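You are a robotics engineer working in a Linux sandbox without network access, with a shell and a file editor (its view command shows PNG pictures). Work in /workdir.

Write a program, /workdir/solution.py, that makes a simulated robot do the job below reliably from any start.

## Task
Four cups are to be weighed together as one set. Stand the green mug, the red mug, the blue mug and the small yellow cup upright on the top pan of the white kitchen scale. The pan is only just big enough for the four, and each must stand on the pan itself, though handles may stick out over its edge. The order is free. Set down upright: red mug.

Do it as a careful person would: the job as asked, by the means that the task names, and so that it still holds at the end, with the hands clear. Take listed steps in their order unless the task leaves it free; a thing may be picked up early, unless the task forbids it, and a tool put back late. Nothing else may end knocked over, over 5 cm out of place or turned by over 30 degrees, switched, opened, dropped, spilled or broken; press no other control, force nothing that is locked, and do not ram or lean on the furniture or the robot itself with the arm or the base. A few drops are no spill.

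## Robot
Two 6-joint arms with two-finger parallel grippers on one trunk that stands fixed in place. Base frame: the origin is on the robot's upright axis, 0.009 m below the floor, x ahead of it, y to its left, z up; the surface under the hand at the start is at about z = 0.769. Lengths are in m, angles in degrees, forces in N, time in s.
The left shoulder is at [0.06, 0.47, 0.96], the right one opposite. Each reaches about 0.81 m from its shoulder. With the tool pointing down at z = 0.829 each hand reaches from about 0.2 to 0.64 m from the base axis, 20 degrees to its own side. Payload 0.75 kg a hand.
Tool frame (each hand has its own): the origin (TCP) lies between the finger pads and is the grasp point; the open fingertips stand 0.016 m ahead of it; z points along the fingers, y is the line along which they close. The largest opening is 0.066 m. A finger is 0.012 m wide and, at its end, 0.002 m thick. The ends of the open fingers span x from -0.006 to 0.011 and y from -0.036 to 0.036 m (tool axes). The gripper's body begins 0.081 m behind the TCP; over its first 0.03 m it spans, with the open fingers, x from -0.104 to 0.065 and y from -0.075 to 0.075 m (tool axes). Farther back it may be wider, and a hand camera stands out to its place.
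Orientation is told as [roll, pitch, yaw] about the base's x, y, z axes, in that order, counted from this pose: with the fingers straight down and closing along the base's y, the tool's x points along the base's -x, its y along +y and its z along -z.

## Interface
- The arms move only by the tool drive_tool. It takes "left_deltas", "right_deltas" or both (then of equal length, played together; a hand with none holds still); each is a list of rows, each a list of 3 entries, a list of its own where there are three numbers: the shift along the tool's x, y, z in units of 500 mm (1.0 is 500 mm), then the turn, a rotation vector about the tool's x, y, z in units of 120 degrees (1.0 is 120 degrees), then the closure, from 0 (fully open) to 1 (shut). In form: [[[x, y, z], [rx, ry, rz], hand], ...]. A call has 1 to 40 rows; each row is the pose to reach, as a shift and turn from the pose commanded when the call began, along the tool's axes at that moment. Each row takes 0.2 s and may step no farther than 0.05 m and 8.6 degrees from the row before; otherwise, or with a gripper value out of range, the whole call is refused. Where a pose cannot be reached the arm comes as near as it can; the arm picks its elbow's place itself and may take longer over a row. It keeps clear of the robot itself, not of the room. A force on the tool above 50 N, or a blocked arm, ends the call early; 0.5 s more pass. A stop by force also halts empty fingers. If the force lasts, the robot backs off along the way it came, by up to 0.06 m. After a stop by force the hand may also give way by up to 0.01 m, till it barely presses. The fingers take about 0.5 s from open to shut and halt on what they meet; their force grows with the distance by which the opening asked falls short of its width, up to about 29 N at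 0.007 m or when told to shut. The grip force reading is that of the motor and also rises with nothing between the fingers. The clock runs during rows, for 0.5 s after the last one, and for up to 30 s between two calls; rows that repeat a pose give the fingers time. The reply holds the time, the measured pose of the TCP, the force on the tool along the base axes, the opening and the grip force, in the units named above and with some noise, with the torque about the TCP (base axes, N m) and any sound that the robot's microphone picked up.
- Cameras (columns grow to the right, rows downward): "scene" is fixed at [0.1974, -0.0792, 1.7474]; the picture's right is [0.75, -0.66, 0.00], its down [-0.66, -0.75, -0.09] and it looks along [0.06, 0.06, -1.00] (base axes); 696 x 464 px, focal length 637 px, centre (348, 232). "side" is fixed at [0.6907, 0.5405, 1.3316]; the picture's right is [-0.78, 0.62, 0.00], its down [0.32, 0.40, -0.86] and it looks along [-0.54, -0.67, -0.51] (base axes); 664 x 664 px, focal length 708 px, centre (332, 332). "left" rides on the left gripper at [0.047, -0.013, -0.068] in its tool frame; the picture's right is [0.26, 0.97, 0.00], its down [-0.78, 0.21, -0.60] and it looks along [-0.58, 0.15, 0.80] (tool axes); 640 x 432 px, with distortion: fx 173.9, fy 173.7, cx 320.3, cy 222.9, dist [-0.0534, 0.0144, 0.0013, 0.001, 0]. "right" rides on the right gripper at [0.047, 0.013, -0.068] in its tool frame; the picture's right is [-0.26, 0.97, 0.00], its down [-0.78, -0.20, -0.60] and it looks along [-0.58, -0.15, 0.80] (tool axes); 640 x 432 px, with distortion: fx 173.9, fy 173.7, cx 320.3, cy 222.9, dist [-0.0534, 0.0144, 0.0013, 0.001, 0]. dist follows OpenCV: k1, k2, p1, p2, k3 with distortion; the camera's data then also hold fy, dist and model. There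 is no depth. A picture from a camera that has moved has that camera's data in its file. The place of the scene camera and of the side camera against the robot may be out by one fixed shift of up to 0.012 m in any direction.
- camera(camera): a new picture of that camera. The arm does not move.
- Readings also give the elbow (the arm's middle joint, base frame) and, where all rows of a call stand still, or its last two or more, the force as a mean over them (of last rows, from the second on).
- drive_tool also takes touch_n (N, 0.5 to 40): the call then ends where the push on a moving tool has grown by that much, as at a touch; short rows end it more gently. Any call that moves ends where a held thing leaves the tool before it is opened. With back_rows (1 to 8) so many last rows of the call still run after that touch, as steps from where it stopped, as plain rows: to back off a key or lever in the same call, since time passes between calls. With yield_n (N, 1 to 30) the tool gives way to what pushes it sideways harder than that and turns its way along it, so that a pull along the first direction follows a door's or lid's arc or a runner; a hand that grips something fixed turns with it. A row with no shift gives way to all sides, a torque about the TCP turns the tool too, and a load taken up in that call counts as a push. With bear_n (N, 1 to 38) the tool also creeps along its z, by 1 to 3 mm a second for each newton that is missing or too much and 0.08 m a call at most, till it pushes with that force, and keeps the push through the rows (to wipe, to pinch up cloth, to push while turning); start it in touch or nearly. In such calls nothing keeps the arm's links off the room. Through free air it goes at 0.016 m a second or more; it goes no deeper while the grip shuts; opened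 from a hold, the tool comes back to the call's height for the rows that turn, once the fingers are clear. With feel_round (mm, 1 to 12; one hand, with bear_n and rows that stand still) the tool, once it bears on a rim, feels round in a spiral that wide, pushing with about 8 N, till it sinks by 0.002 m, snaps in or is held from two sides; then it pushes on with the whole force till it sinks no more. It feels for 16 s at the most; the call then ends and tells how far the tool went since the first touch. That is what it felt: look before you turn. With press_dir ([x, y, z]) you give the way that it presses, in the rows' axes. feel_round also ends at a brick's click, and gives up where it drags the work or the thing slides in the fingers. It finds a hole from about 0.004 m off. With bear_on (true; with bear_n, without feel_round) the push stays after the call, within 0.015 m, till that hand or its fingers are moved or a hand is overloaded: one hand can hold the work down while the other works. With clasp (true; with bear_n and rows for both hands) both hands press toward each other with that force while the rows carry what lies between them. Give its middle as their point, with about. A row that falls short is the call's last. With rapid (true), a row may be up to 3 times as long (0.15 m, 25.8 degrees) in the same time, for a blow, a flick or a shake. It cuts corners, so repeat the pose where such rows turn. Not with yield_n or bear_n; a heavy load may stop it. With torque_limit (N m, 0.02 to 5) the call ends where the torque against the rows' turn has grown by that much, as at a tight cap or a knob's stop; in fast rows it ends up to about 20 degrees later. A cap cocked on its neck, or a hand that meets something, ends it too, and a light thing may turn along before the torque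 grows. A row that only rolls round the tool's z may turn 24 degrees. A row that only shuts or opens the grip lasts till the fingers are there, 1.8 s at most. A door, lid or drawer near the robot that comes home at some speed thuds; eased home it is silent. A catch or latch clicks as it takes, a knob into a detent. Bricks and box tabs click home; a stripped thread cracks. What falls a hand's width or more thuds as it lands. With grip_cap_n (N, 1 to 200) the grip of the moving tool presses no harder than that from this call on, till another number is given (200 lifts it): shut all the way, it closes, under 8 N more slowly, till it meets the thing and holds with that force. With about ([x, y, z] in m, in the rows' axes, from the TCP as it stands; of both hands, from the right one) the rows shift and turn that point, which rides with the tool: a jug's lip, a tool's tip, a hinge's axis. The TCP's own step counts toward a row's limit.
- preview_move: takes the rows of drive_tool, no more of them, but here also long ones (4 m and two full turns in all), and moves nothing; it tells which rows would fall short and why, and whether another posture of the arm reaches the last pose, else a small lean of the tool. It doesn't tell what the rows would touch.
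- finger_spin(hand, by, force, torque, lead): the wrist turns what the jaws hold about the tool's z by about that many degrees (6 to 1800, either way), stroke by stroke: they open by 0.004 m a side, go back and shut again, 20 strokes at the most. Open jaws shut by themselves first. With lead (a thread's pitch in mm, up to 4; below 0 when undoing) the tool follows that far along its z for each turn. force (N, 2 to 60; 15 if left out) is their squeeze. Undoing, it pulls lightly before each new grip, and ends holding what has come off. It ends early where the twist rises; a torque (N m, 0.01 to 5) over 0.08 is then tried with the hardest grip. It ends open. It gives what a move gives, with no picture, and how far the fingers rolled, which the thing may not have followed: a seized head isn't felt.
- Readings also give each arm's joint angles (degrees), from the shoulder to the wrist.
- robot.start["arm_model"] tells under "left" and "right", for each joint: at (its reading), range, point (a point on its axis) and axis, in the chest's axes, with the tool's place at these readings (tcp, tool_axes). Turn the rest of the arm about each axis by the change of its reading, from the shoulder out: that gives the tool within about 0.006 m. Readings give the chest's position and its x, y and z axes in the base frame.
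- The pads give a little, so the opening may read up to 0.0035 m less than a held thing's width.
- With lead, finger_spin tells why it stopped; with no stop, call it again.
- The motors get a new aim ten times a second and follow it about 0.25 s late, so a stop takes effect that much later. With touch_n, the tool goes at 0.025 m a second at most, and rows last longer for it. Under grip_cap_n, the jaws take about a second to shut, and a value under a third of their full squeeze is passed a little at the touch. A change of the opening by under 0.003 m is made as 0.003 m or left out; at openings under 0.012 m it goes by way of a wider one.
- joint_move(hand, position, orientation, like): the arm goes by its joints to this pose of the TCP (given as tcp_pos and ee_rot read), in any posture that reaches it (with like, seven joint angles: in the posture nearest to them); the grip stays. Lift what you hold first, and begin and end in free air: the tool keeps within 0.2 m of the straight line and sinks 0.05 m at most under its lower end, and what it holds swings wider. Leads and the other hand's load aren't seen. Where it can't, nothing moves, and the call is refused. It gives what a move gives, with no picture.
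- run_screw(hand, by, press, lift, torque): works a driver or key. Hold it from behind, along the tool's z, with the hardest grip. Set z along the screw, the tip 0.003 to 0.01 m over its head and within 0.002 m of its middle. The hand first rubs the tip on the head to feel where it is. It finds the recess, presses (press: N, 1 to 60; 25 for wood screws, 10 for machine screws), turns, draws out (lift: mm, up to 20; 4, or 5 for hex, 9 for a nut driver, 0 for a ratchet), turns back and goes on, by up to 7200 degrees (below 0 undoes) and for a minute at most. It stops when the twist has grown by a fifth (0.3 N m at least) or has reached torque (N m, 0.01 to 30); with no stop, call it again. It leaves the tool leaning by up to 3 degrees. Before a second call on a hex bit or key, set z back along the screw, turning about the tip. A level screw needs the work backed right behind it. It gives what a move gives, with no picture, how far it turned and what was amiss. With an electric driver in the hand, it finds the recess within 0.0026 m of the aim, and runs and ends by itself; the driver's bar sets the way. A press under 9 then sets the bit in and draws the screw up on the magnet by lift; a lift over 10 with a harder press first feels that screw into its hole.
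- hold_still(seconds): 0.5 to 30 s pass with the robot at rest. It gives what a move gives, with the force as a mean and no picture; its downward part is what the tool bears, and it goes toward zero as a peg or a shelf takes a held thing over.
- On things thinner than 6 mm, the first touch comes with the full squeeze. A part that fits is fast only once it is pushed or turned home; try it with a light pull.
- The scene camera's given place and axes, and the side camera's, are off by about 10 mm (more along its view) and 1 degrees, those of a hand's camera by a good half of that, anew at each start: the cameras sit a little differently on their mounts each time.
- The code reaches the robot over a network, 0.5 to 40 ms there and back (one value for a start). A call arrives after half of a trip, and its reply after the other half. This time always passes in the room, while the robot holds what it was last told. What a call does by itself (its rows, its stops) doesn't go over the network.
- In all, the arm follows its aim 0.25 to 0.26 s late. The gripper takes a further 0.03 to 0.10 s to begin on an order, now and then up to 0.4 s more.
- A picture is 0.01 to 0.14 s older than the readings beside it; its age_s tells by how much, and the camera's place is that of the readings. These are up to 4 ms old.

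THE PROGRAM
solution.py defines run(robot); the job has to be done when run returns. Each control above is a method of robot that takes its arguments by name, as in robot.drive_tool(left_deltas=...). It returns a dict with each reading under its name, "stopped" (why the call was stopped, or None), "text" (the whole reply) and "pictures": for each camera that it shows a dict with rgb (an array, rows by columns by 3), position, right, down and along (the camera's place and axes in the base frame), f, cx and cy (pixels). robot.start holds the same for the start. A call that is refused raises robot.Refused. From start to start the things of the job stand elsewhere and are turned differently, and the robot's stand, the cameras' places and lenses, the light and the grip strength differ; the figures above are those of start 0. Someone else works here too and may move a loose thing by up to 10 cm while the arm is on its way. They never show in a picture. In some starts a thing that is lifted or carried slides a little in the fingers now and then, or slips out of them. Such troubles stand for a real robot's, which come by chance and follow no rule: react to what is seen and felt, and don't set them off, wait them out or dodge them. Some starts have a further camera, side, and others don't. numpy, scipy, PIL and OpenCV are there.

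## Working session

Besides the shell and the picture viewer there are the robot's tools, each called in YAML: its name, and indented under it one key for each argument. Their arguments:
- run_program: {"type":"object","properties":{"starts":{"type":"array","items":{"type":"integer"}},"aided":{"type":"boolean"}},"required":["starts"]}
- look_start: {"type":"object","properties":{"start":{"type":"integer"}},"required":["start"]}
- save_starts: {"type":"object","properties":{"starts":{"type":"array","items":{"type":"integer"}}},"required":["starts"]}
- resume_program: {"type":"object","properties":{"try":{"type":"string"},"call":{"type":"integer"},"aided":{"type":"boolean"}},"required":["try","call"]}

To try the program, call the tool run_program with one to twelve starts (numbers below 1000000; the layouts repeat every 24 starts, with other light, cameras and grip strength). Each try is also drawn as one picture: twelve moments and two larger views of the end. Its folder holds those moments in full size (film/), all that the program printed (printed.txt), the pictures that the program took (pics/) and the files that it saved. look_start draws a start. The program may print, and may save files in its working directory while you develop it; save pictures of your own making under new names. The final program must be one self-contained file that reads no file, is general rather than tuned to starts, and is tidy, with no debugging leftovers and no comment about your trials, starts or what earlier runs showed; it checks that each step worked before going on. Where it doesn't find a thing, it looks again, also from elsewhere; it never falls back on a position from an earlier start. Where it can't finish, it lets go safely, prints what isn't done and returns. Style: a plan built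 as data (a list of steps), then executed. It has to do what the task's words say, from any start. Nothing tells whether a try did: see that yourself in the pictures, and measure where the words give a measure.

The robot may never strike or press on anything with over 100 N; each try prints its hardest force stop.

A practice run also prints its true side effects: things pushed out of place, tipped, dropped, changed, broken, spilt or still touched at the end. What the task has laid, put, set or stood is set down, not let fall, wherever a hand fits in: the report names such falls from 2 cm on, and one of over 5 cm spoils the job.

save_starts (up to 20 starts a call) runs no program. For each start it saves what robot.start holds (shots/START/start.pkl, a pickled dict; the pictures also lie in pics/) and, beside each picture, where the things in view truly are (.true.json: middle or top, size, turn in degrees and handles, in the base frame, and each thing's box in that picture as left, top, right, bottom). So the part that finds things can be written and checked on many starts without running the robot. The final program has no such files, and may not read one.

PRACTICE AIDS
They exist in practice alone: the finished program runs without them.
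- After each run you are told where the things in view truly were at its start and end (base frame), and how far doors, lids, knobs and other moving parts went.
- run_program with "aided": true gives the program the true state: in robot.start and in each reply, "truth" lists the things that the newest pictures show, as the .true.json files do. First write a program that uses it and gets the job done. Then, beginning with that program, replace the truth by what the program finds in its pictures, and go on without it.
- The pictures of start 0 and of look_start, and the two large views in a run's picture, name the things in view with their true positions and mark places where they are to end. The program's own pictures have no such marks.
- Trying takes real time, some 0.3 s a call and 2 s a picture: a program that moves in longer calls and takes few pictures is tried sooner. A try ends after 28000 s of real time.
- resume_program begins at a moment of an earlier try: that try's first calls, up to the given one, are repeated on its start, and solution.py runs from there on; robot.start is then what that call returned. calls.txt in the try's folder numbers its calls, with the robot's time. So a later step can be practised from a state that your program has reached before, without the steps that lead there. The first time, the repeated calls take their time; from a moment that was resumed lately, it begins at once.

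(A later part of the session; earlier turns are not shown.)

run_program:
  starts: [0]
  aided: true

```text
start 0: the program ran to its end; ended at 339 s after 184 calls; force stops 0; side effects: none; picture: runs/007_start0/film.png
truly, at the start (base frame, m): weighing cup middle [0.325, -0.025, 0.794], turned 3.0 degrees; kitchen scale pan top [0.487, -0.036, 0.79], turned 5.0 degrees; rinsing mug middle [0.342, -0.155, 0.817], turned -85.0 degrees; mug middle [0.355, -0.304, 0.817], turned -85.0 degrees; mug middle [0.314, 0.17, 0.817], turned 95.0 degrees; kitchen scale middle [0.489, -0.054, 0.781], turned 5.0 degrees; kitchen scale tare button middle [0.551, -0.134, 0.791], slid to -0.0 (shut 0.0, open 0.002); cutting mat middle [0.622, -0.032, 0.771], turned -85.0 degrees; plastic lump middle [0.646, -0.011, 0.777]; white bowl middle [0.681, 0.099, 0.803], turned -85.0 degrees; green bowl middle [0.674, -0.158, 0.803], turned -85.0 degrees
truly, at the end (base frame, m): weighing cup middle [0.526, 0.009, 0.815], turned 28.0 degrees; kitchen scale pan top [0.487, -0.036, 0.79], turned 5.0 degrees; rinsing mug middle [0.439, -0.091, 0.838], turned -135.0 degrees; mug middle [0.547, -0.081, 0.838], turned -37.0 degrees; mug middle [0.425, 0.012, 0.838], turned 143.0 degrees
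truly, parts that move: kitchen scale tare button slides from 0 (shut) to 2 (open) mm: -0 at the start, -0 to -0 on the way, -0 at the end; thermometer button slides from 0 (shut) to 2 (open) mm: -0 at the start, -0 to -0 on the way, -0 at the end
Planning anew: the right hand does not see the red cup
Planning anew: the right arm stopped: stopped in row 11 (right hand): the held thing left the tool; the commanded pose is now the measured one
Planning anew: the red cup is no longer in the hand
Planning anew: the right arm stopped: stopped in row 14 (right hand): the held thing left the tool; the commanded pose is now the measured one
Planning anew: the red cup is no longer in the hand
All four cups stand on the pan.
```

```bash
cd /workdir; wc -l src/*; cut -c1-230 runs/007_start0/trace.txt | head -120
```

```text
  106 src/10_geom.py
   46 src/20_kin.py
  168 src/30_shapes.py
   85 src/40_view.py
  239 src/50_world.py
  195 src/60_find.py
  131 src/70_arm.py
  204 src/80_plan.py
  301 src/90_job.py
 1475 total
stand_down
survey
  REPLY None [("left joints allow a turn about the tool's z of", [170.0, -170.0])]
  mv l n24 dq=[ 82.7 -42.9  40.3   0.1   1.5  53.7] miss=[-0.09, -0.19, 0.08, 0.3, 0.21, -0.06] [-1.6 -0.1  0.5] op=0.066 t=8.3
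  REPLY None [("right joints allow a turn about the tool's z of", [170.0, -170.0])]
  mv r n19 dq=[-76.  -25.7  18.6   0.1   6.2 -41. ] miss=[-0.16, -0.29, 0.21, 0.2, 0.09, -0.24] [-1.4  0.9  0.3] op=0.066 t=13.1
  v1 s [b171:0.6 g177:0.6 m491:0.9 r177:0.9 s250:1.0 y90:0.9] miss=
approach red 1 right 0.1
  REPLY None [("right joints allow a turn about the tool's z of", [170.0, -170.0])]
  REPLY None [("right joints allow a turn about the tool's z of", [170.0, -170.0])]
  mv r n23 dq=[ 79.2  52.  -47.7  -0.1   7.7   0.3] miss=[-0.02, -0.17, 0.31, -0.35, -0.24, 0.19] [ 0.8 -1.2 -0.1] op=0.066 t=26.4
  v2 r [b82:1.0 m231:0.8 r114:1.0 R80:0.5 s165:1.0 y64:1.0] miss= dT=[  0.2  14.5 -18.3]
  REPLY None [("right joints allow a turn about the tool's z of", [220.0, -120.0])]
  mv r n10 dq=[-12.3 -43.   65.4   5.9 -39.5 -51.6] miss=[-0.08, 0.46, -0.45, -0.18, 0.23, 0.26] [ 1.9  0.  -0.3] op=0.066 t=29.8
  v3 r [b164:0.8 g185:1.0 m237:0.9 r143:0.9 R80:0.4 s127:1.0 y63:1.0] miss= dT=[6.8 5.8 6.3]
  REPLY None [("right joints allow a turn about the tool's z of", [220.0, -120.0])]
  REPLY None [("right joints allow a turn about the tool's z of", [230.0, -120.0])]
  mv r n6 dq=[-1.3  3.   6.7  1.7 -9.2 -2.4] miss=[0.25, 0.08, 0.14, -0.11, -0.44, 0.04] [-0.   1.1 -1. ] op=0.04 t=35.2
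  v4 r [b90:0.8 m174:0.9 r127:0.0 s60:1.0] miss=r dT=[-0.1  1.2  1.3]
TROUBLE the right hand does not see the red cup
stand_down
  REPLY None [("right joints allow a turn about the tool's z of", [220.0, -120.0])]
  mv r n6 dq=[-0.  -4.4 -5.8 -0.9 10.1  1.7] miss=[-0.17, -0.12, -0.16, 0.15, 0.12, 0.14] [ 0.6 -0.1  1.5] op=0.04 t=39.1
survey
  REPLY None [("right joints allow a turn about the tool's z of", [170.0, -170.0])]
  mv r n23 dq=[-66.5  -7.4 -18.8  -6.2  31.5  51.7] miss=[0.1, -0.11, -0.48, 0.0, 0.39, -0.01] [0.1 0.5 3. ] op=0.04 t=44.6
  v5 s [b171:0.7 g177:0.6 m508:0.9 r178:1.0 s250:1.0 y90:0.9] miss=
approach red 1 right 0.4
  REPLY None [("right joints allow a turn about the tool's z of", [210.0, -140.0])]
  mv r n18 dq=[ 56.6  -2.1  30.8   9.6 -43.7 -34.5] miss=[0.16, 0.09, -0.11, -0.06, 0.29, 0.03] [-0.7  0.6 -0.1] op=0.04 t=52.7
  v6 r [b31:1.0 m77:0.4 r153:0.8 s105:1.0] miss=m dT=[ 4.8  5.5 -2.8]
  REPLY None [("right joints allow a turn about the tool's z of", [210.0, -140.0])]
  REPLY None [("right joints allow a turn about the tool's z of", [210.0, -130.0])]
  mv r n6 dq=[  0.1   3.6   7.4   1.9 -11.   -2.9] miss=[-0.06, -0.22, 0.2, 0.25, 0.09, -0.43] [-1.3 -0.1  0. ] op=0.04 t=58.4
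  v7 r [m58:0.3 r138:0.8 s109:1.0] miss=m dT=[0.8 0.5 2.8]
grip red 1 right 0.4
  REPLY None [("right joints allow a turn about the tool's z of", [210.0, -130.0])]
  mv r n5 dq=[-0.1  6.   3.9  3.5 -9.6 -4.3] miss=[0.08, 0.26, -0.2, -0.9, -0.08, 1.43] [ 1.3 -0.9 -0.6] op=0.04 t=62.5
  v8 r [m56:0.2 r126:0.9 s103:1.0] miss=m dT=[0.5 0.4 1.7]
  REPLY None [("right joints allow a turn about the tool's z of", [210.0, -130.0])]
  mv r n2 dq=[-0.2 -0.2  0.4  1.1 -0.1 -1.8] miss=[-0.0, 0.09, -0.11, 0.25, -0.0, 0.16] [0.5 0.7 0.2] op=0.04 t=65.8
  v9 r [m58:0.2 r126:1.0 s107:1.0] miss=m dT=[0.3 0.2 0.3]
  REPLY None [("right joints allow a turn about the tool's z of", [210.0, -130.0])]
  v10 r [r93:0.6] miss= dT=[-0.4 -0.6  0.3] held=[ 2.8 -2.3 -2.3  4.3 -8.1  3.9] tilt=8.9 sc=[-155.1 -306.   -16. ] true=[-168.7 -314.   -21. ] 0
lift red 1 right 0.4
  REPLY None [("right joints allow a turn about the tool's z of", [200.0, -140.0])]
  mv r n5 dq=[  1.2   1.6 -12.   -8.1  18.4   9.9] miss=[0.12, -0.08, 0.19, -0.26, -0.06, 0.26] [-0.9 -0.5 -0.5] op=0.0036 t=71.3
  v11 r [r95:0.5] miss= dT=[-0. -0.  0.] held=[ 3.5 -2.5 -2.9  3.6 -5.9  6.1] tilt=2.7 sc=[-161.1 -308.5   15.5] true=[-166.6 -313.2    3. ] 9
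carry red 1 right 0.4
  v12 s [b171:0.6 g177:0.6 m508:0.8 r173:0.5 s250:1.0 y90:0.9] miss= held=[ 3.7 -2.4 -2.8  3.5 -3.5  6.5] tilt=7.1 sc=[-173.9 -315.7   12.6] true=[-167.6 -313.1    3. ] 9
  REPLY stopped in row 11 (right hand): the held thing left the tool; the commanded pose is now the measured one [("right joints allow a turn about the tool's z of", [220.0, -120.0]), ('stopped in row 11 (right hand)', 'the held t
  mv r n24 dq=[ 12.7  45.6 -68.8   7.2  24.6 -37.8] miss=[-6.87, -35.88, 57.0, -1.07, -27.06, 20.37] [-110.2 -147.7   -5.8] op=0.0 t=76.2
TROUBLE the right arm stopped: stopped in row 11 (right hand): the held thing left the tool; the commanded pose is now the measured one
stand_down
  v13 r [b50:1.0 m36:0.9 r95:0.1] miss=r dT=[4.  2.9 8.5] held=[ 3.9 -2.4 -2.7  3.7 -3.1  6.9] tilt=1.8 sc=[ -98.9 -227.2   25.7] true=[-161.6 -243.9  -21. ] 0
  v14 r [b50:1.0 m36:0.9 r95:0.1] miss=r dT=[ 0.1 -0.1  0.1] held=[ 3.9 -2.4 -2.7  3.7 -3.1  6.9] tilt=1.8 sc=[ -98.8 -227.2   25.8] true=[-161.6 -243.9  -21. ] 0
TROUBLE the red cup is no longer in the hand
stand_down
  REPLY None [("right joints allow a turn about the tool's z of", [220.0, -120.0])]
  REPLY None [("right joints allow a turn about the tool's z of", [220.0, -120.0])]
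  mv r n6 dq=[-0.  -3.7 -4.9 -1.8  8.3  2.8] miss=[-0.07, 0.28, 0.41, 0.49, -0.22, -0.11] [-1.5  0.2 -3.7] op=0.04 t=82.8
survey
  REPLY None [("right joints allow a turn about the tool's z of", [170.0, -170.0])]
  mv r n21 dq=[-63.7 -14.6 -13.6 -12.4  39.7  47.4] miss=[-0.4, -0.3, 0.14, 0.21, -0.44, -0.36] [-0.4 -1.2  0.7] op=0.04 t=88.7
  v15 s [b171:0.7 g177:0.6 m502:0.9 r176:0.9 s250:1.0 y90:0.9] miss=
approach red 1 right 0.5
  REPLY None [("right joints allow a turn about the tool's z of", [210.0, -140.0])]
  mv r n19 dq=[ 67.2   1.8  28.2   9.  -44.8 -33. ] miss=[-0.01, 0.19, 0.0, 0.16, 0.15, -0.2] [-0.6  0.1 -1.1] op=0.04 t=95.8
  v16 r [b64:0.8 m129:0.7 r151:0.7 s120:1.0] miss= dT=[ 1.7  1.  -1.6]
  REPLY None [("right joints allow a turn about the tool's z of", [210.0, -140.0])]
  REPLY None [("right joints allow a turn about the tool's z of", [210.0, -140.0])]
  mv r n6 dq=[ 0.2  3.7  5.8  1.5 -9.9 -2.3] miss=[-0.23, 0.39, -0.36, 0.49, 0.38, -0.86] [ 0.7  0.5 -0.3] op=0.04 t=99.4
  v17 r [b34:0.6 m87:0.6 r135:0.7 s125:1.0] miss= dT=[-0.1 -0.3  1.4]
grip red 1 right 0.5
  REPLY None [("right joints allow a turn about the tool's z of", [210.0, -130.0])]
  mv r n5 dq=[ 0.3  5.3  4.2  2.7 -9.6 -3.3] miss=[0.2, -0.27, 0.32, -0.59, -0.25, 0.52] [-1.  -0.8 -0.1] op=0.04 t=101.8
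  v18 r [b32:0.8 m54:0.4 r124:0.7 s71:1.0] miss=m dT=[ 0.3 -0.7  0.8]
  REPLY None [("right joints allow a turn about the tool's z of", [210.0, -130.0])]
  mv r n2 dq=[-0.3  0.6 -0.3  1.2  0.2 -0.7] miss=[0.08, -0.14, 0.08, 0.02, 0.14, -0.21] [-1.   0.1  0.3] op=0.04 t=105.1
  v19 r [b32:0.8 m53:0.3 r124:0.7 s71:0.9] miss=m dT=[-0.2  0.1 -0.1]
  REPLY None [("right joints allow a turn about the tool's z of", [210.0, -130.0])]
  v20 r [r95:0.7] miss= dT=[-0.3 -1.1  0.1] held=[ 4.8 -1.2 -0.8  4.   0.8  8.6] tilt=1.0 sc=[-168.7 -255.7  -17.4] true=[-167.4 -254.6  -21. ] 1
lift red 1 right 0.5
  REPLY None [("right joints allow a turn about the tool's z of", [210.0, -130.0])]
  mv r n5 dq=[-1.1 -4.7 -2.9 -0.6  7.6  1. ] miss=[0.14, 0.29, -0.12, -0.34, 0.37, 0.69] [-0.9 -0.3 -1.4] op=0.0052 t=110.5
  v21 r [r95:0.6] miss= dT=[-0.2 -0.2 -0.2] held=[ 5.  -1.3 -0.6  3.7  0.7  8.9] tilt=0.9 sc=[-171.3 -256.2   13.9] true=[-169.4 -254.4    9. ] 1
carry red 1 right 0.5
  v22 s [b171:0.7 g177:0.6 m502:0.9 r175:0.2 s250:1.0 y90:0.9] miss=r held=[ 5.  -1.3 -0.6  3.7  0.7  8.8] tilt=0.9 sc=[-171.3 -256.3   13.8] true=[-169.4 -254.4    9. ] 1
  REPLY stopped in row 14 (right hand): the held thing left the tool; the commanded pose is now the measured one [("right joints allow a turn about the tool's z of", [240.0, -100.0]), ('stopped in row 14 (right hand)', 'the held t
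  mv r n22 dq=[  4.7  46.5 -69.5   5.2  32.6 -36.3] miss=[-3.71, -21.2, 35.25, 0.93, -18.07, 7.7] [-57.4 -83.   -0.6] op=0.0 t=117.4
TROUBLE the right arm stopped: stopped in row 14 (right hand): the held thing left the tool; the commanded pose is now the measured one
stand_down
  v23 r [b106:0.7 m59:0.0 r94:0.0 s23:0.3] miss=smr dT=[-1.4  2.7  2.6] held=[ 5.  -1.3 -0.5  3.8  0.8  8.8] tilt=1.4 sc=[ -49.5 -147.2   21.7] true=[-104.9 -166.5  -22. ] 4
  v24 r [b107:0.7 m63:0.1 r94:0.0 s23:0.2] miss=smr dT=[ 0.2  0.1 -0.1] held=[ 5.  -1.3 -0.5  3.8  0.8  8.8] tilt=1.6 sc=[ -49.3 -146.9   21.7] true=[-104.9 -166.5  -22. ] 4
TROUBLE the red cup is no longer in the hand
stand_down
  REPLY None [("right joints allow a turn about the tool's z of", [240.0, -100.0])]
  REPLY None [("right joints allow a turn about the tool's z of", [230.0, -110.0])]
  mv r n6 dq=[ 0.  -3.2 -4.8 -1.8  7.5  3.3] miss=[-0.04, 0.86, 0.13, -0.25, 0.17, 0.66] [-0.6 -1.5 -7.7] op=0.04 t=127.2
survey
  REPLY None [("right joints allow a turn about the tool's z of", [170.0, -170.0])]
  mv r n25 dq=[-67.2 -29.3   4.3 -17.4  34.   63. ] miss=[-0.03, 0.11, 0.31, 0.1, 0.08, 0.0] [-0.6  0.7 -2.1] op=0.04 t=133.9
  v25 s [b171:0.6 g177:0.6 m464:0.9 r147:0.7 s250:1.0 y90:1.0] miss=
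approach red 1 right 0.5
  REPLY None [("right joints allow a turn about the tool's z of", [60.0, -280.0])]
  mv r n18 dq=[ 82.6  25.7  -0.2 -22.2 -18.8 112.7] miss=[-0.13, -0.26, 0.0, 0.0, -0.25, 0.08] [ 1.  -0.   1.5] op=0.04 t=140.8
  v26 r [m160:0.7 r54:1.0 s40:1.0] miss= dT=[  9.6 -18.3  -0.2]
  REPLY None [("right joints allow a turn about the tool's z of", [60.0, -280.0])]
  REPLY None [("right joints allow a turn about the tool's z of", [50.0, -290.0])]
  mv r n6 dq=[ 2.9  4.8  2.6 -0.1 -5.3  3.7] miss=[0.12, -0.13, 0.22, -0.02, -0.17, 0.39] [-0.9  0.2 -0.2] op=0.04 t=144.4
  v27 r [m41:0.7 r116:0.5 s50:1.0] miss= dT=[ 0.1 -0.7  1.8]
grip red 1 right 0.5
  REPLY None [("right joints allow a turn about the tool's z of", [50.0, -290.0])]
  mv r n5 dq=[ 0.1  4.1  3.1 -1.4 -6.6  2.8] miss=[0.06, 0.22, -0.33, 0.43, 0.11, -0.34] [-0.5  1.9 -0.5] op=0.04 t=146.6
  v28 r [b4:1.0 m4:0.5 r79:0.6 s27:1.0] miss= dT=[-0.2 -0.9  2.5]
  REPLY None [("right joints allow a turn about the tool's z of", [50.0, -290.0])]
  mv r n2 dq=[-0.  -0.1  0.6 -0.6 -0.7  0.8] miss=[0.1, 0.03, 0.0, -0.19, 0.15, 0.09] [-0.2 -0.2  0.1] op=0.04 t=148.2
  v29 r [m2:1.0 r82:0.6 s23:1.0] miss= dT=[-0.   0.1  0.8]
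  REPLY None [("right joints allow a turn about the tool's z of", [50.0, -290.0])]
  v30 r [m66:0.2 r55:0.9 s16:1.0] miss=m dT=[-1.   0.2  0.2] held=[ 2.2 -2.4 -0.8 -5.  -1.9 -6.8] tilt=3.2 sc=[-110.2 -161.4  -15.8] true=[-113.1 -160.1  -21. ] 3
```

View /workdir/runs/007_start0/film.png

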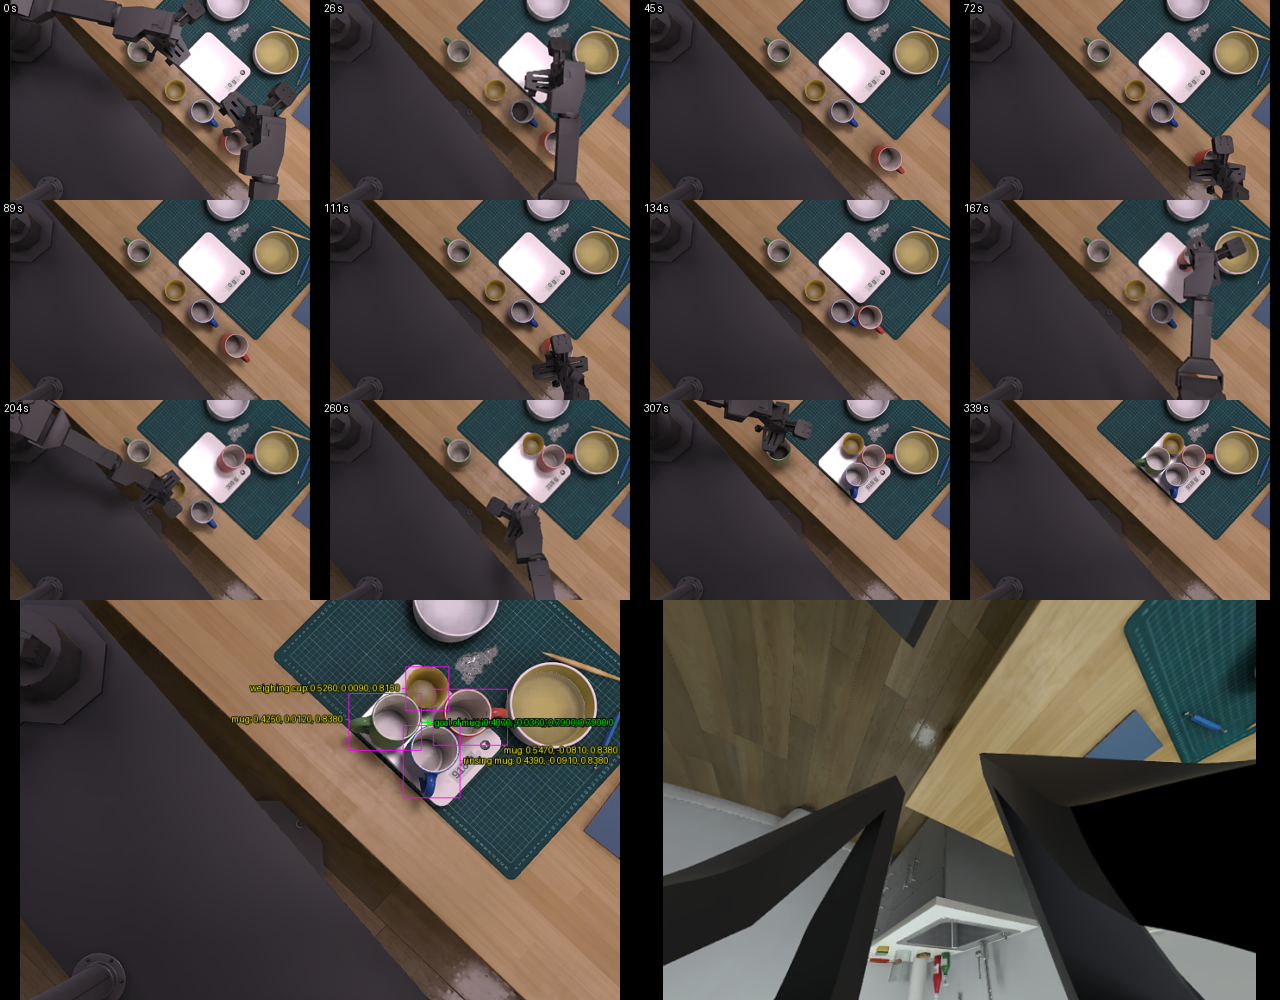

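```bash
cd /workdir; ls; wc -l src/*; cat src/10_geom* src/20_kin* src/30_shapes*
```

```text
dev
pics
runs
shots
solution.py
src
start0
  106 src/10_geom.py
   46 src/20_kin.py
  168 src/30_shapes.py
   85 src/40_view.py
  239 src/50_world.py
  195 src/60_find.py
  131 src/70_arm.py
  204 src/80_plan.py
  301 src/90_job.py
 1475 total
import itertools
from dataclasses import dataclass, field

import cv2
import numpy as np

DEG = np.pi / 180
HANDS = ("left", "right")


class Trouble(Exception):
    """A step did not work out; the message says why."""


# ----------------------------------------------------------------------------------------------
# Geometry
# ----------------------------------------------------------------------------------------------

def rot_x(a):
    c, s = np.cos(a), np.sin(a)
    return np.array([[1, 0, 0], [0, c, -s], [0, s, c]])


def rot_y(a):
    c, s = np.cos(a), np.sin(a)
    return np.array([[c, 0, s], [0, 1, 0], [-s, 0, c]])


def rot_z(a):
    c, s = np.cos(a), np.sin(a)
    return np.array([[c, -s, 0], [s, c, 0], [0, 0, 1]])


def rot_of(vector):
    return cv2.Rodrigues(np.array(vector, float))[0]


def vector_of(rot):
    """Rotation vector of a rotation matrix."""
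    skew = np.array([rot[2, 1] - rot[1, 2], rot[0, 2] - rot[2, 0], rot[1, 0] - rot[0, 1]]) / 2
    sine, cosine = np.linalg.norm(skew), (np.trace(rot) - 1) / 2
    if cosine < -0.9:
        return cv2.Rodrigues(np.array(rot, float))[0].ravel()
    return skew * np.arctan2(sine, cosine) / max(sine, 1e-12)


def frame(rot=np.eye(3), at=(0, 0, 0)):
    pose = np.eye(4)
    pose[:3, :3], pose[:3, 3] = rot, at
    return pose


def flat_frame(x, y, z, yaw):
    return frame(rot_z(yaw), (x, y, z))


def nudge(six):
    """Pose made of a shift and a rotation vector."""
    return frame(rot_of(six[3:]), six[:3])


def inverse(pose):
    return frame(pose[:3, :3].T, -pose[:3, :3].T @ pose[:3, 3])


def apply(pose, points):
    return np.asarray(points) @ pose[:3, :3].T + pose[:3, 3]


def raised(pose, dz):
    return frame(at=(0, 0, dz)) @ pose


def blend(a, b, share):
    turn = vector_of(b[:3, :3] @ a[:3, :3].T)
    return frame(rot_of(share * turn) @ a[:3, :3], a[:3, 3] + share * (b[:3, 3] - a[:3, 3]))


def yaw_of(pose):
    return np.arctan2(pose[1, 0] - pose[0, 1], pose[0, 0] + pose[1, 1])


def tilt_of(pose):
    return np.arccos(np.clip(pose[2, 2], -1, 1))


def wrap(angle):
    return (angle + np.pi) % (2 * np.pi) - np.pi


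def unit(v):
    return v / np.maximum(np.linalg.norm(v, axis=-1, keepdims=True), 1e-12)


def spokes(angles):
    """Level unit vectors at these azimuths."""
    return np.stack([np.cos(angles), np.sin(angles), np.zeros_like(angles)], -1)


def around(count):
    return np.arange(count) * 2 * np.pi / count


UP = np.array([0.0, 0.0, 1.0])
FINGERS_DOWN = np.diag([-1.0, 1.0, -1.0])

# ----------------------------------------------------------------------------------------------
# The arms. Joints are counted as [swing, shoulder, elbow, roll, wrist, spin], alike for both.
# ----------------------------------------------------------------------------------------------

SHOULDER = {"left": np.array([0.06, 0.47, 0.96]), "right": np.array([0.06, -0.47, 0.96])}
UPPER_ARM, UPPER_ARM_BEND = np.hypot(0.3, 0.06), np.arctan2(0.06, 0.3)
FOREARM, HAND_LENGTH = 0.3, 0.2
JOINT_LOW = np.array([-170, -95, 22, -80, 15, -168]) * DEG
JOINT_HIGH = np.array([170, 66, 160, 80, 121, 168]) * DEG
FULL_OPENING = 0.066


def tool_pose(hand, q):
    rot = rot_z(q[0]) @ rot_y(q[1] + UPPER_ARM_BEND)
    at = SHOULDER[hand] + UPPER_ARM * rot[:, 2]
    rot = rot @ rot_y(q[2] - UPPER_ARM_BEND)
    at = at + FOREARM * rot[:, 2]
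    rot = rot @ rot_z(q[3]) @ rot_y(q[4]) @ rot_z(q[5])
    return frame(rot, at + HAND_LENGTH * rot[:, 2])


def joints_for(hand, pose, least_bend=0.0):
    """Joint angles for a tool pose or a stack of them. Out of reach, the arm stretches toward it."""
    wrist = pose[..., :3, 3] - HAND_LENGTH * pose[..., :3, 2] - SHOULDER[hand]
    swing = np.arctan2(wrist[..., 1], wrist[..., 0])
    out = np.hypot(wrist[..., 0], wrist[..., 1])
    span = (wrist ** 2).sum(-1) - UPPER_ARM ** 2 - FOREARM ** 2
    bend = np.arccos(np.clip(span / (2 * UPPER_ARM * FOREARM), -1, np.cos(least_bend)))
    upper = np.arctan2(out, wrist[..., 2]) - np.arctan2(FOREARM * np.sin(bend), UPPER_ARM + FOREARM * np.cos(bend))
    ahead, aside = spokes(swing), spokes(swing + np.pi / 2)
    sine, cosine = np.sin(upper + bend)[..., None], np.cos(upper + bend)[..., None]
    rot = np.stack([cosine * ahead - sine * UP, aside, sine * ahead + cosine * UP], -2) @ pose[..., :3, :3]
    return np.stack([swing, upper - UPPER_ARM_BEND, bend + UPPER_ARM_BEND,
                     np.arctan2(rot[..., 1, 2], rot[..., 0, 2]), np.arccos(np.clip(rot[..., 2, 2], -1, 1)),
                     np.arctan2(rot[..., 2, 1], -rot[..., 2, 0])], -1)


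def joint_room(q):
    """Least distance of any joint from its limits; below zero the pose is out of reach."""
    return np.minimum(q - JOINT_LOW, JOINT_HIGH - q).min(-1)


def read_pose(reply, hand):
    roll, pitch, yaw = np.array(reply[hand + "_ee_rot"]) * DEG
    return frame(rot_z(yaw) @ rot_y(pitch) @ rot_x(roll) @ FINGERS_DOWN, reply[hand + "_tcp_pos"])

# ----------------------------------------------------------------------------------------------
# The shapes of the things and of the hand, each in its own frame
# ----------------------------------------------------------------------------------------------

@dataclass(frozen=True)
class CupShape:
    height: float
    top_radius: float
    base_radius: float      # of the outer wall, carried on down to the ground
    foot_rounding: float
    wall: float
    is_mug: bool            # mugs have a handle and are white inside
    grip_depth: float       # of the grasp point under the rim

    def radius_at(self, z):
        return self.base_radius + (self.top_radius - self.base_radius) * z / self.height

    @property
    def taper(self):
        return np.arctan2(self.top_radius - self.base_radius, self.height)


MUG = CupShape(0.095, 0.040, 0.0375, 0.0055, 0.004, True, 0.010)
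SMALL_CUP = CupShape(0.050, 0.037, 0.0283, 0.005, 0.0015, False, 0.006)
CUPS = {"green": MUG, "red": MUG, "blue": MUG, "yellow": SMALL_CUP}
GLAZE_EDGE = (0.0384, 0.0957)       # radius and height of the circle where a mug's white meets its colour
HANDLE = np.array([[0.037 + 0.035 * np.sin(a), 0, 0.054 + 0.029 * np.cos(a)] for a in np.linspace(0.15, 3.0, 11)])
HANDLE_RADIUS = 0.0065

TABLE_HEIGHT = 0.761                # nominal; the cameras find the true one
MAT_HALF, MAT_CORNER, MAT_TOP = np.array([0.225, 0.300]), 0.012, 0.003
GRID_HALF, GRID_PITCH = np.array([0.200, 0.275]), 0.010
PLATE_HALF, PLATE_CORNER, PLATE_TOP, PLATE_THICKNESS = np.array([0.0847, 0.1097]), 0.0205, 0.021, 0.0044
PAN_MIDDLE, PAN_HALF = np.array([0.0, 0.018]), np.array([0.073, 0.070])     # the plate less its display end
TARE_BUTTON = np.array([0.055, -0.086])

# A finger along the tool's z: its edges in x, and its thickness outward from the pad.
FINGER_Z = [-0.100, -0.058, -0.046, -0.038, 0.000, 0.016]
FINGER_X_LOW = [-0.028, -0.028, -0.025, -0.022, -0.011, -0.005]
FINGER_X_HIGH = [0.022, 0.023, 0.023, 0.018, 0.009, 0.005]
FINGER_THICK = [0.025, 0.025, 0.023, 0.020, 0.007, 0.002]
# Two straight edges of a finger that its hand's camera sees against the room.
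FINGER_EDGES = np.array([[[-0.0034, 0.0003, 0.012], [-0.0242, 0.006, -0.048]],
                         [[0.0074, 0.0022, 0.012], [0.0165, 0.019, -0.030]]])


@dataclass
class Contour:
    """Points on an edge of a thing, with the edge's direction and the side that is outside."""
    points: np.ndarray
    along: np.ndarray
    outward: np.ndarray
    kind: str               # the colour map that drops from inside to outside


def rounded_rectangle(half, corner, spacing):
    """Points on the outline, and the outward normals there."""
    points, normals = [], []
    for k, signs in enumerate([(1, 1, 0), (-1, 1, 0), (-1, -1, 0), (1, -1, 0)]):
        middle = np.append(half - corner, 0) * signs
        arc = spokes(k * np.pi / 2 + np.arange(0, np.pi / 2, spacing / corner))
        run = np.arange(0, 2 * (half[k % 2] - corner), spacing)[:, None]
        side = spokes(np.array([(k + 1) * np.pi / 2]))
        points += [middle + corner * arc, middle + corner * side + run * np.cross(UP, side)]
        normals += [arc, side + 0 * run]
    return np.vstack(points), np.vstack(normals)


PLATE_OUTLINE = rounded_rectangle(PLATE_HALF, PLATE_CORNER, 0.003)
MAT_OUTLINE = rounded_rectangle(MAT_HALF, MAT_CORNER, 0.008)


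def slab_contour(outline, top, thickness, eye, kind):
    points, normals = outline
    facing = ((eye - points) * normals).sum(1) > 0
    return Contour(points + np.outer(top - thickness * facing, UP), np.cross(UP, normals), normals, kind)


def grid_contour():
    """The lines printed on the mat, one point between each two crossings."""
    points, along = [], []
    for axis in (0, 1):
        lines = [np.arange(-h, h + 1e-6, GRID_PITCH) for h in GRID_HALF]
        lines[axis] = lines[axis][:-1] + GRID_PITCH / 2
        points.append(np.array([(x, y, MAT_TOP) for x in lines[0] for y in lines[1]]))
        along.append(np.tile(np.eye(3)[axis], (len(points[-1]), 1)))
    return Contour(np.vstack(points), np.vstack(along), np.cross(np.vstack(along), UP), "grid")


GRID = grid_contour()


def cup_contours(name, eye):
    """The outline of a cup as seen from the eye, and a mug's white rim."""
    shape = CUPS[name]
    radial = spokes(around(90))
    tangent = np.cross(UP, radial)
    normal = radial * np.cos(shape.taper) - UP * np.sin(shape.taper)
    facing = ((eye - shape.base_radius * radial) * normal).sum(1) > 0
    rounding = shape.foot_rounding
    core = (shape.radius_at(rounding) - rounding) * radial[facing] + rounding * UP
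    out = unit(np.cross(tangent[facing], core - eye))
    out *= np.sign((out * (radial[facing] - UP)).sum(1))[:, None]
    contours = [Contour(core + rounding * out, tangent[facing], out, name)]
    if shape.is_mug:
        contours.append(Contour(GLAZE_EDGE[0] * radial + GLAZE_EDGE[1] * UP, tangent, radial, "white"))
    else:
        far = ~facing
        contours.append(Contour(shape.top_radius * radial[far] + shape.height * UP, tangent[far], radial[far], name))
    grazing = shape.radius_at(eye[2]) / max(np.hypot(*eye[:2]), 1e-9)
    if grazing < 0.97:
        z = np.arange(shape.foot_rounding + 0.002, shape.height - 0.003, 0.003)[:, None]
        for side in (-1, 1):
            out = spokes(np.arctan2(eye[1], eye[0]) + side * np.arccos(grazing))
            contours.append(Contour(shape.radius_at(z) * out + z * UP, UP + np.tan(shape.taper) * out + 0 * z,
                                    out + 0 * z, name))
    return contours


def finger_contours(opening):
    contours, shares = [], np.linspace(0, 1, 20)[:, None]
    for side, ((start, end), x_out) in itertools.product((-1, 1), zip(FINGER_EDGES, (-1, 1))):
        mirror = np.array([1, side, 1])
        points = (start + shares * (end - start) + [0, opening / 2, 0]) * mirror
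        contours.append(Contour(points, unit(end - start) * mirror + 0 * shares,
                                np.array([x_out, x_out, 0]) * mirror + 0 * shares, "dark"))
    return contours


def behind_body(shape, eye, points, margin):
    """Which points a cup's body hides from the eye."""
    ray = points - eye
    climb = np.where(np.abs(ray[:, 2]) < 1e-9, 1e-9, ray[:, 2])
    ends = np.sort([(0 - eye[2]) / climb, (shape.height + margin - eye[2]) / climb], 0)
    first, last = np.maximum(ends[0], 0), np.minimum(ends[1], 1)
    nearest = np.clip(-(ray[:, :2] @ eye[:2]) / np.maximum((ray[:, :2] ** 2).sum(1), 1e-12), first, last)
    hidden = np.zeros(len(points), bool)
    for share in (first, nearest, last):
        at = eye + share[:, None] * ray
        hidden |= np.hypot(at[:, 0], at[:, 1]) < shape.radius_at(at[:, 2]) + margin
    return hidden & (first < last)


def behind_handle(eye, points, margin, reach=1.0):
    """Which points the handle hides; with reach over 1, also those that have it close behind them."""
    ray, to_bar = points - eye, HANDLE - eye
    shares = np.clip(ray @ to_bar.T / (ray ** 2).sum(1)[:, None], 0, reach)
    gaps = np.linalg.norm(shares[..., None] * ray[:, None] - to_bar, axis=-1)
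    return gaps.min(1) < HANDLE_RADIUS + margin


def behind_plate(eye, points, margin):
    share = np.clip((PLATE_TOP - eye[2]) / np.minimum(points[:, 2] - eye[2], -1e-9), 0, 1)
    crossing = eye + share[:, None] * (points - eye)
    return (points[:, 2] < PLATE_TOP - 0.01) & ((np.abs(crossing[:, :2]) < PLATE_HALF + margin).all(1)
                                                | (np.abs(points[:, :2]) < PLATE_HALF).all(1))


def behind_fingers(opening, eye, points, margin):
    ray = points - eye
    length = np.linalg.norm(ray, axis=1, keepdims=True)
    depth = np.minimum(np.arange(0.02, 0.125, 0.003), length)
    x, y, z = np.moveaxis(eye + (depth / length)[..., None] * ray[:, None], -1, 0)
    out = np.abs(y) - opening / 2
    return ((z < FINGER_Z[-1] + margin) & (out > -margin) & (out < np.interp(z, FINGER_Z, FINGER_THICK) + margin)
            & (x > np.interp(z, FINGER_Z, FINGER_X_LOW) - margin)
            & (x < np.interp(z, FINGER_Z, FINGER_X_HIGH) + margin)).any(1)
```

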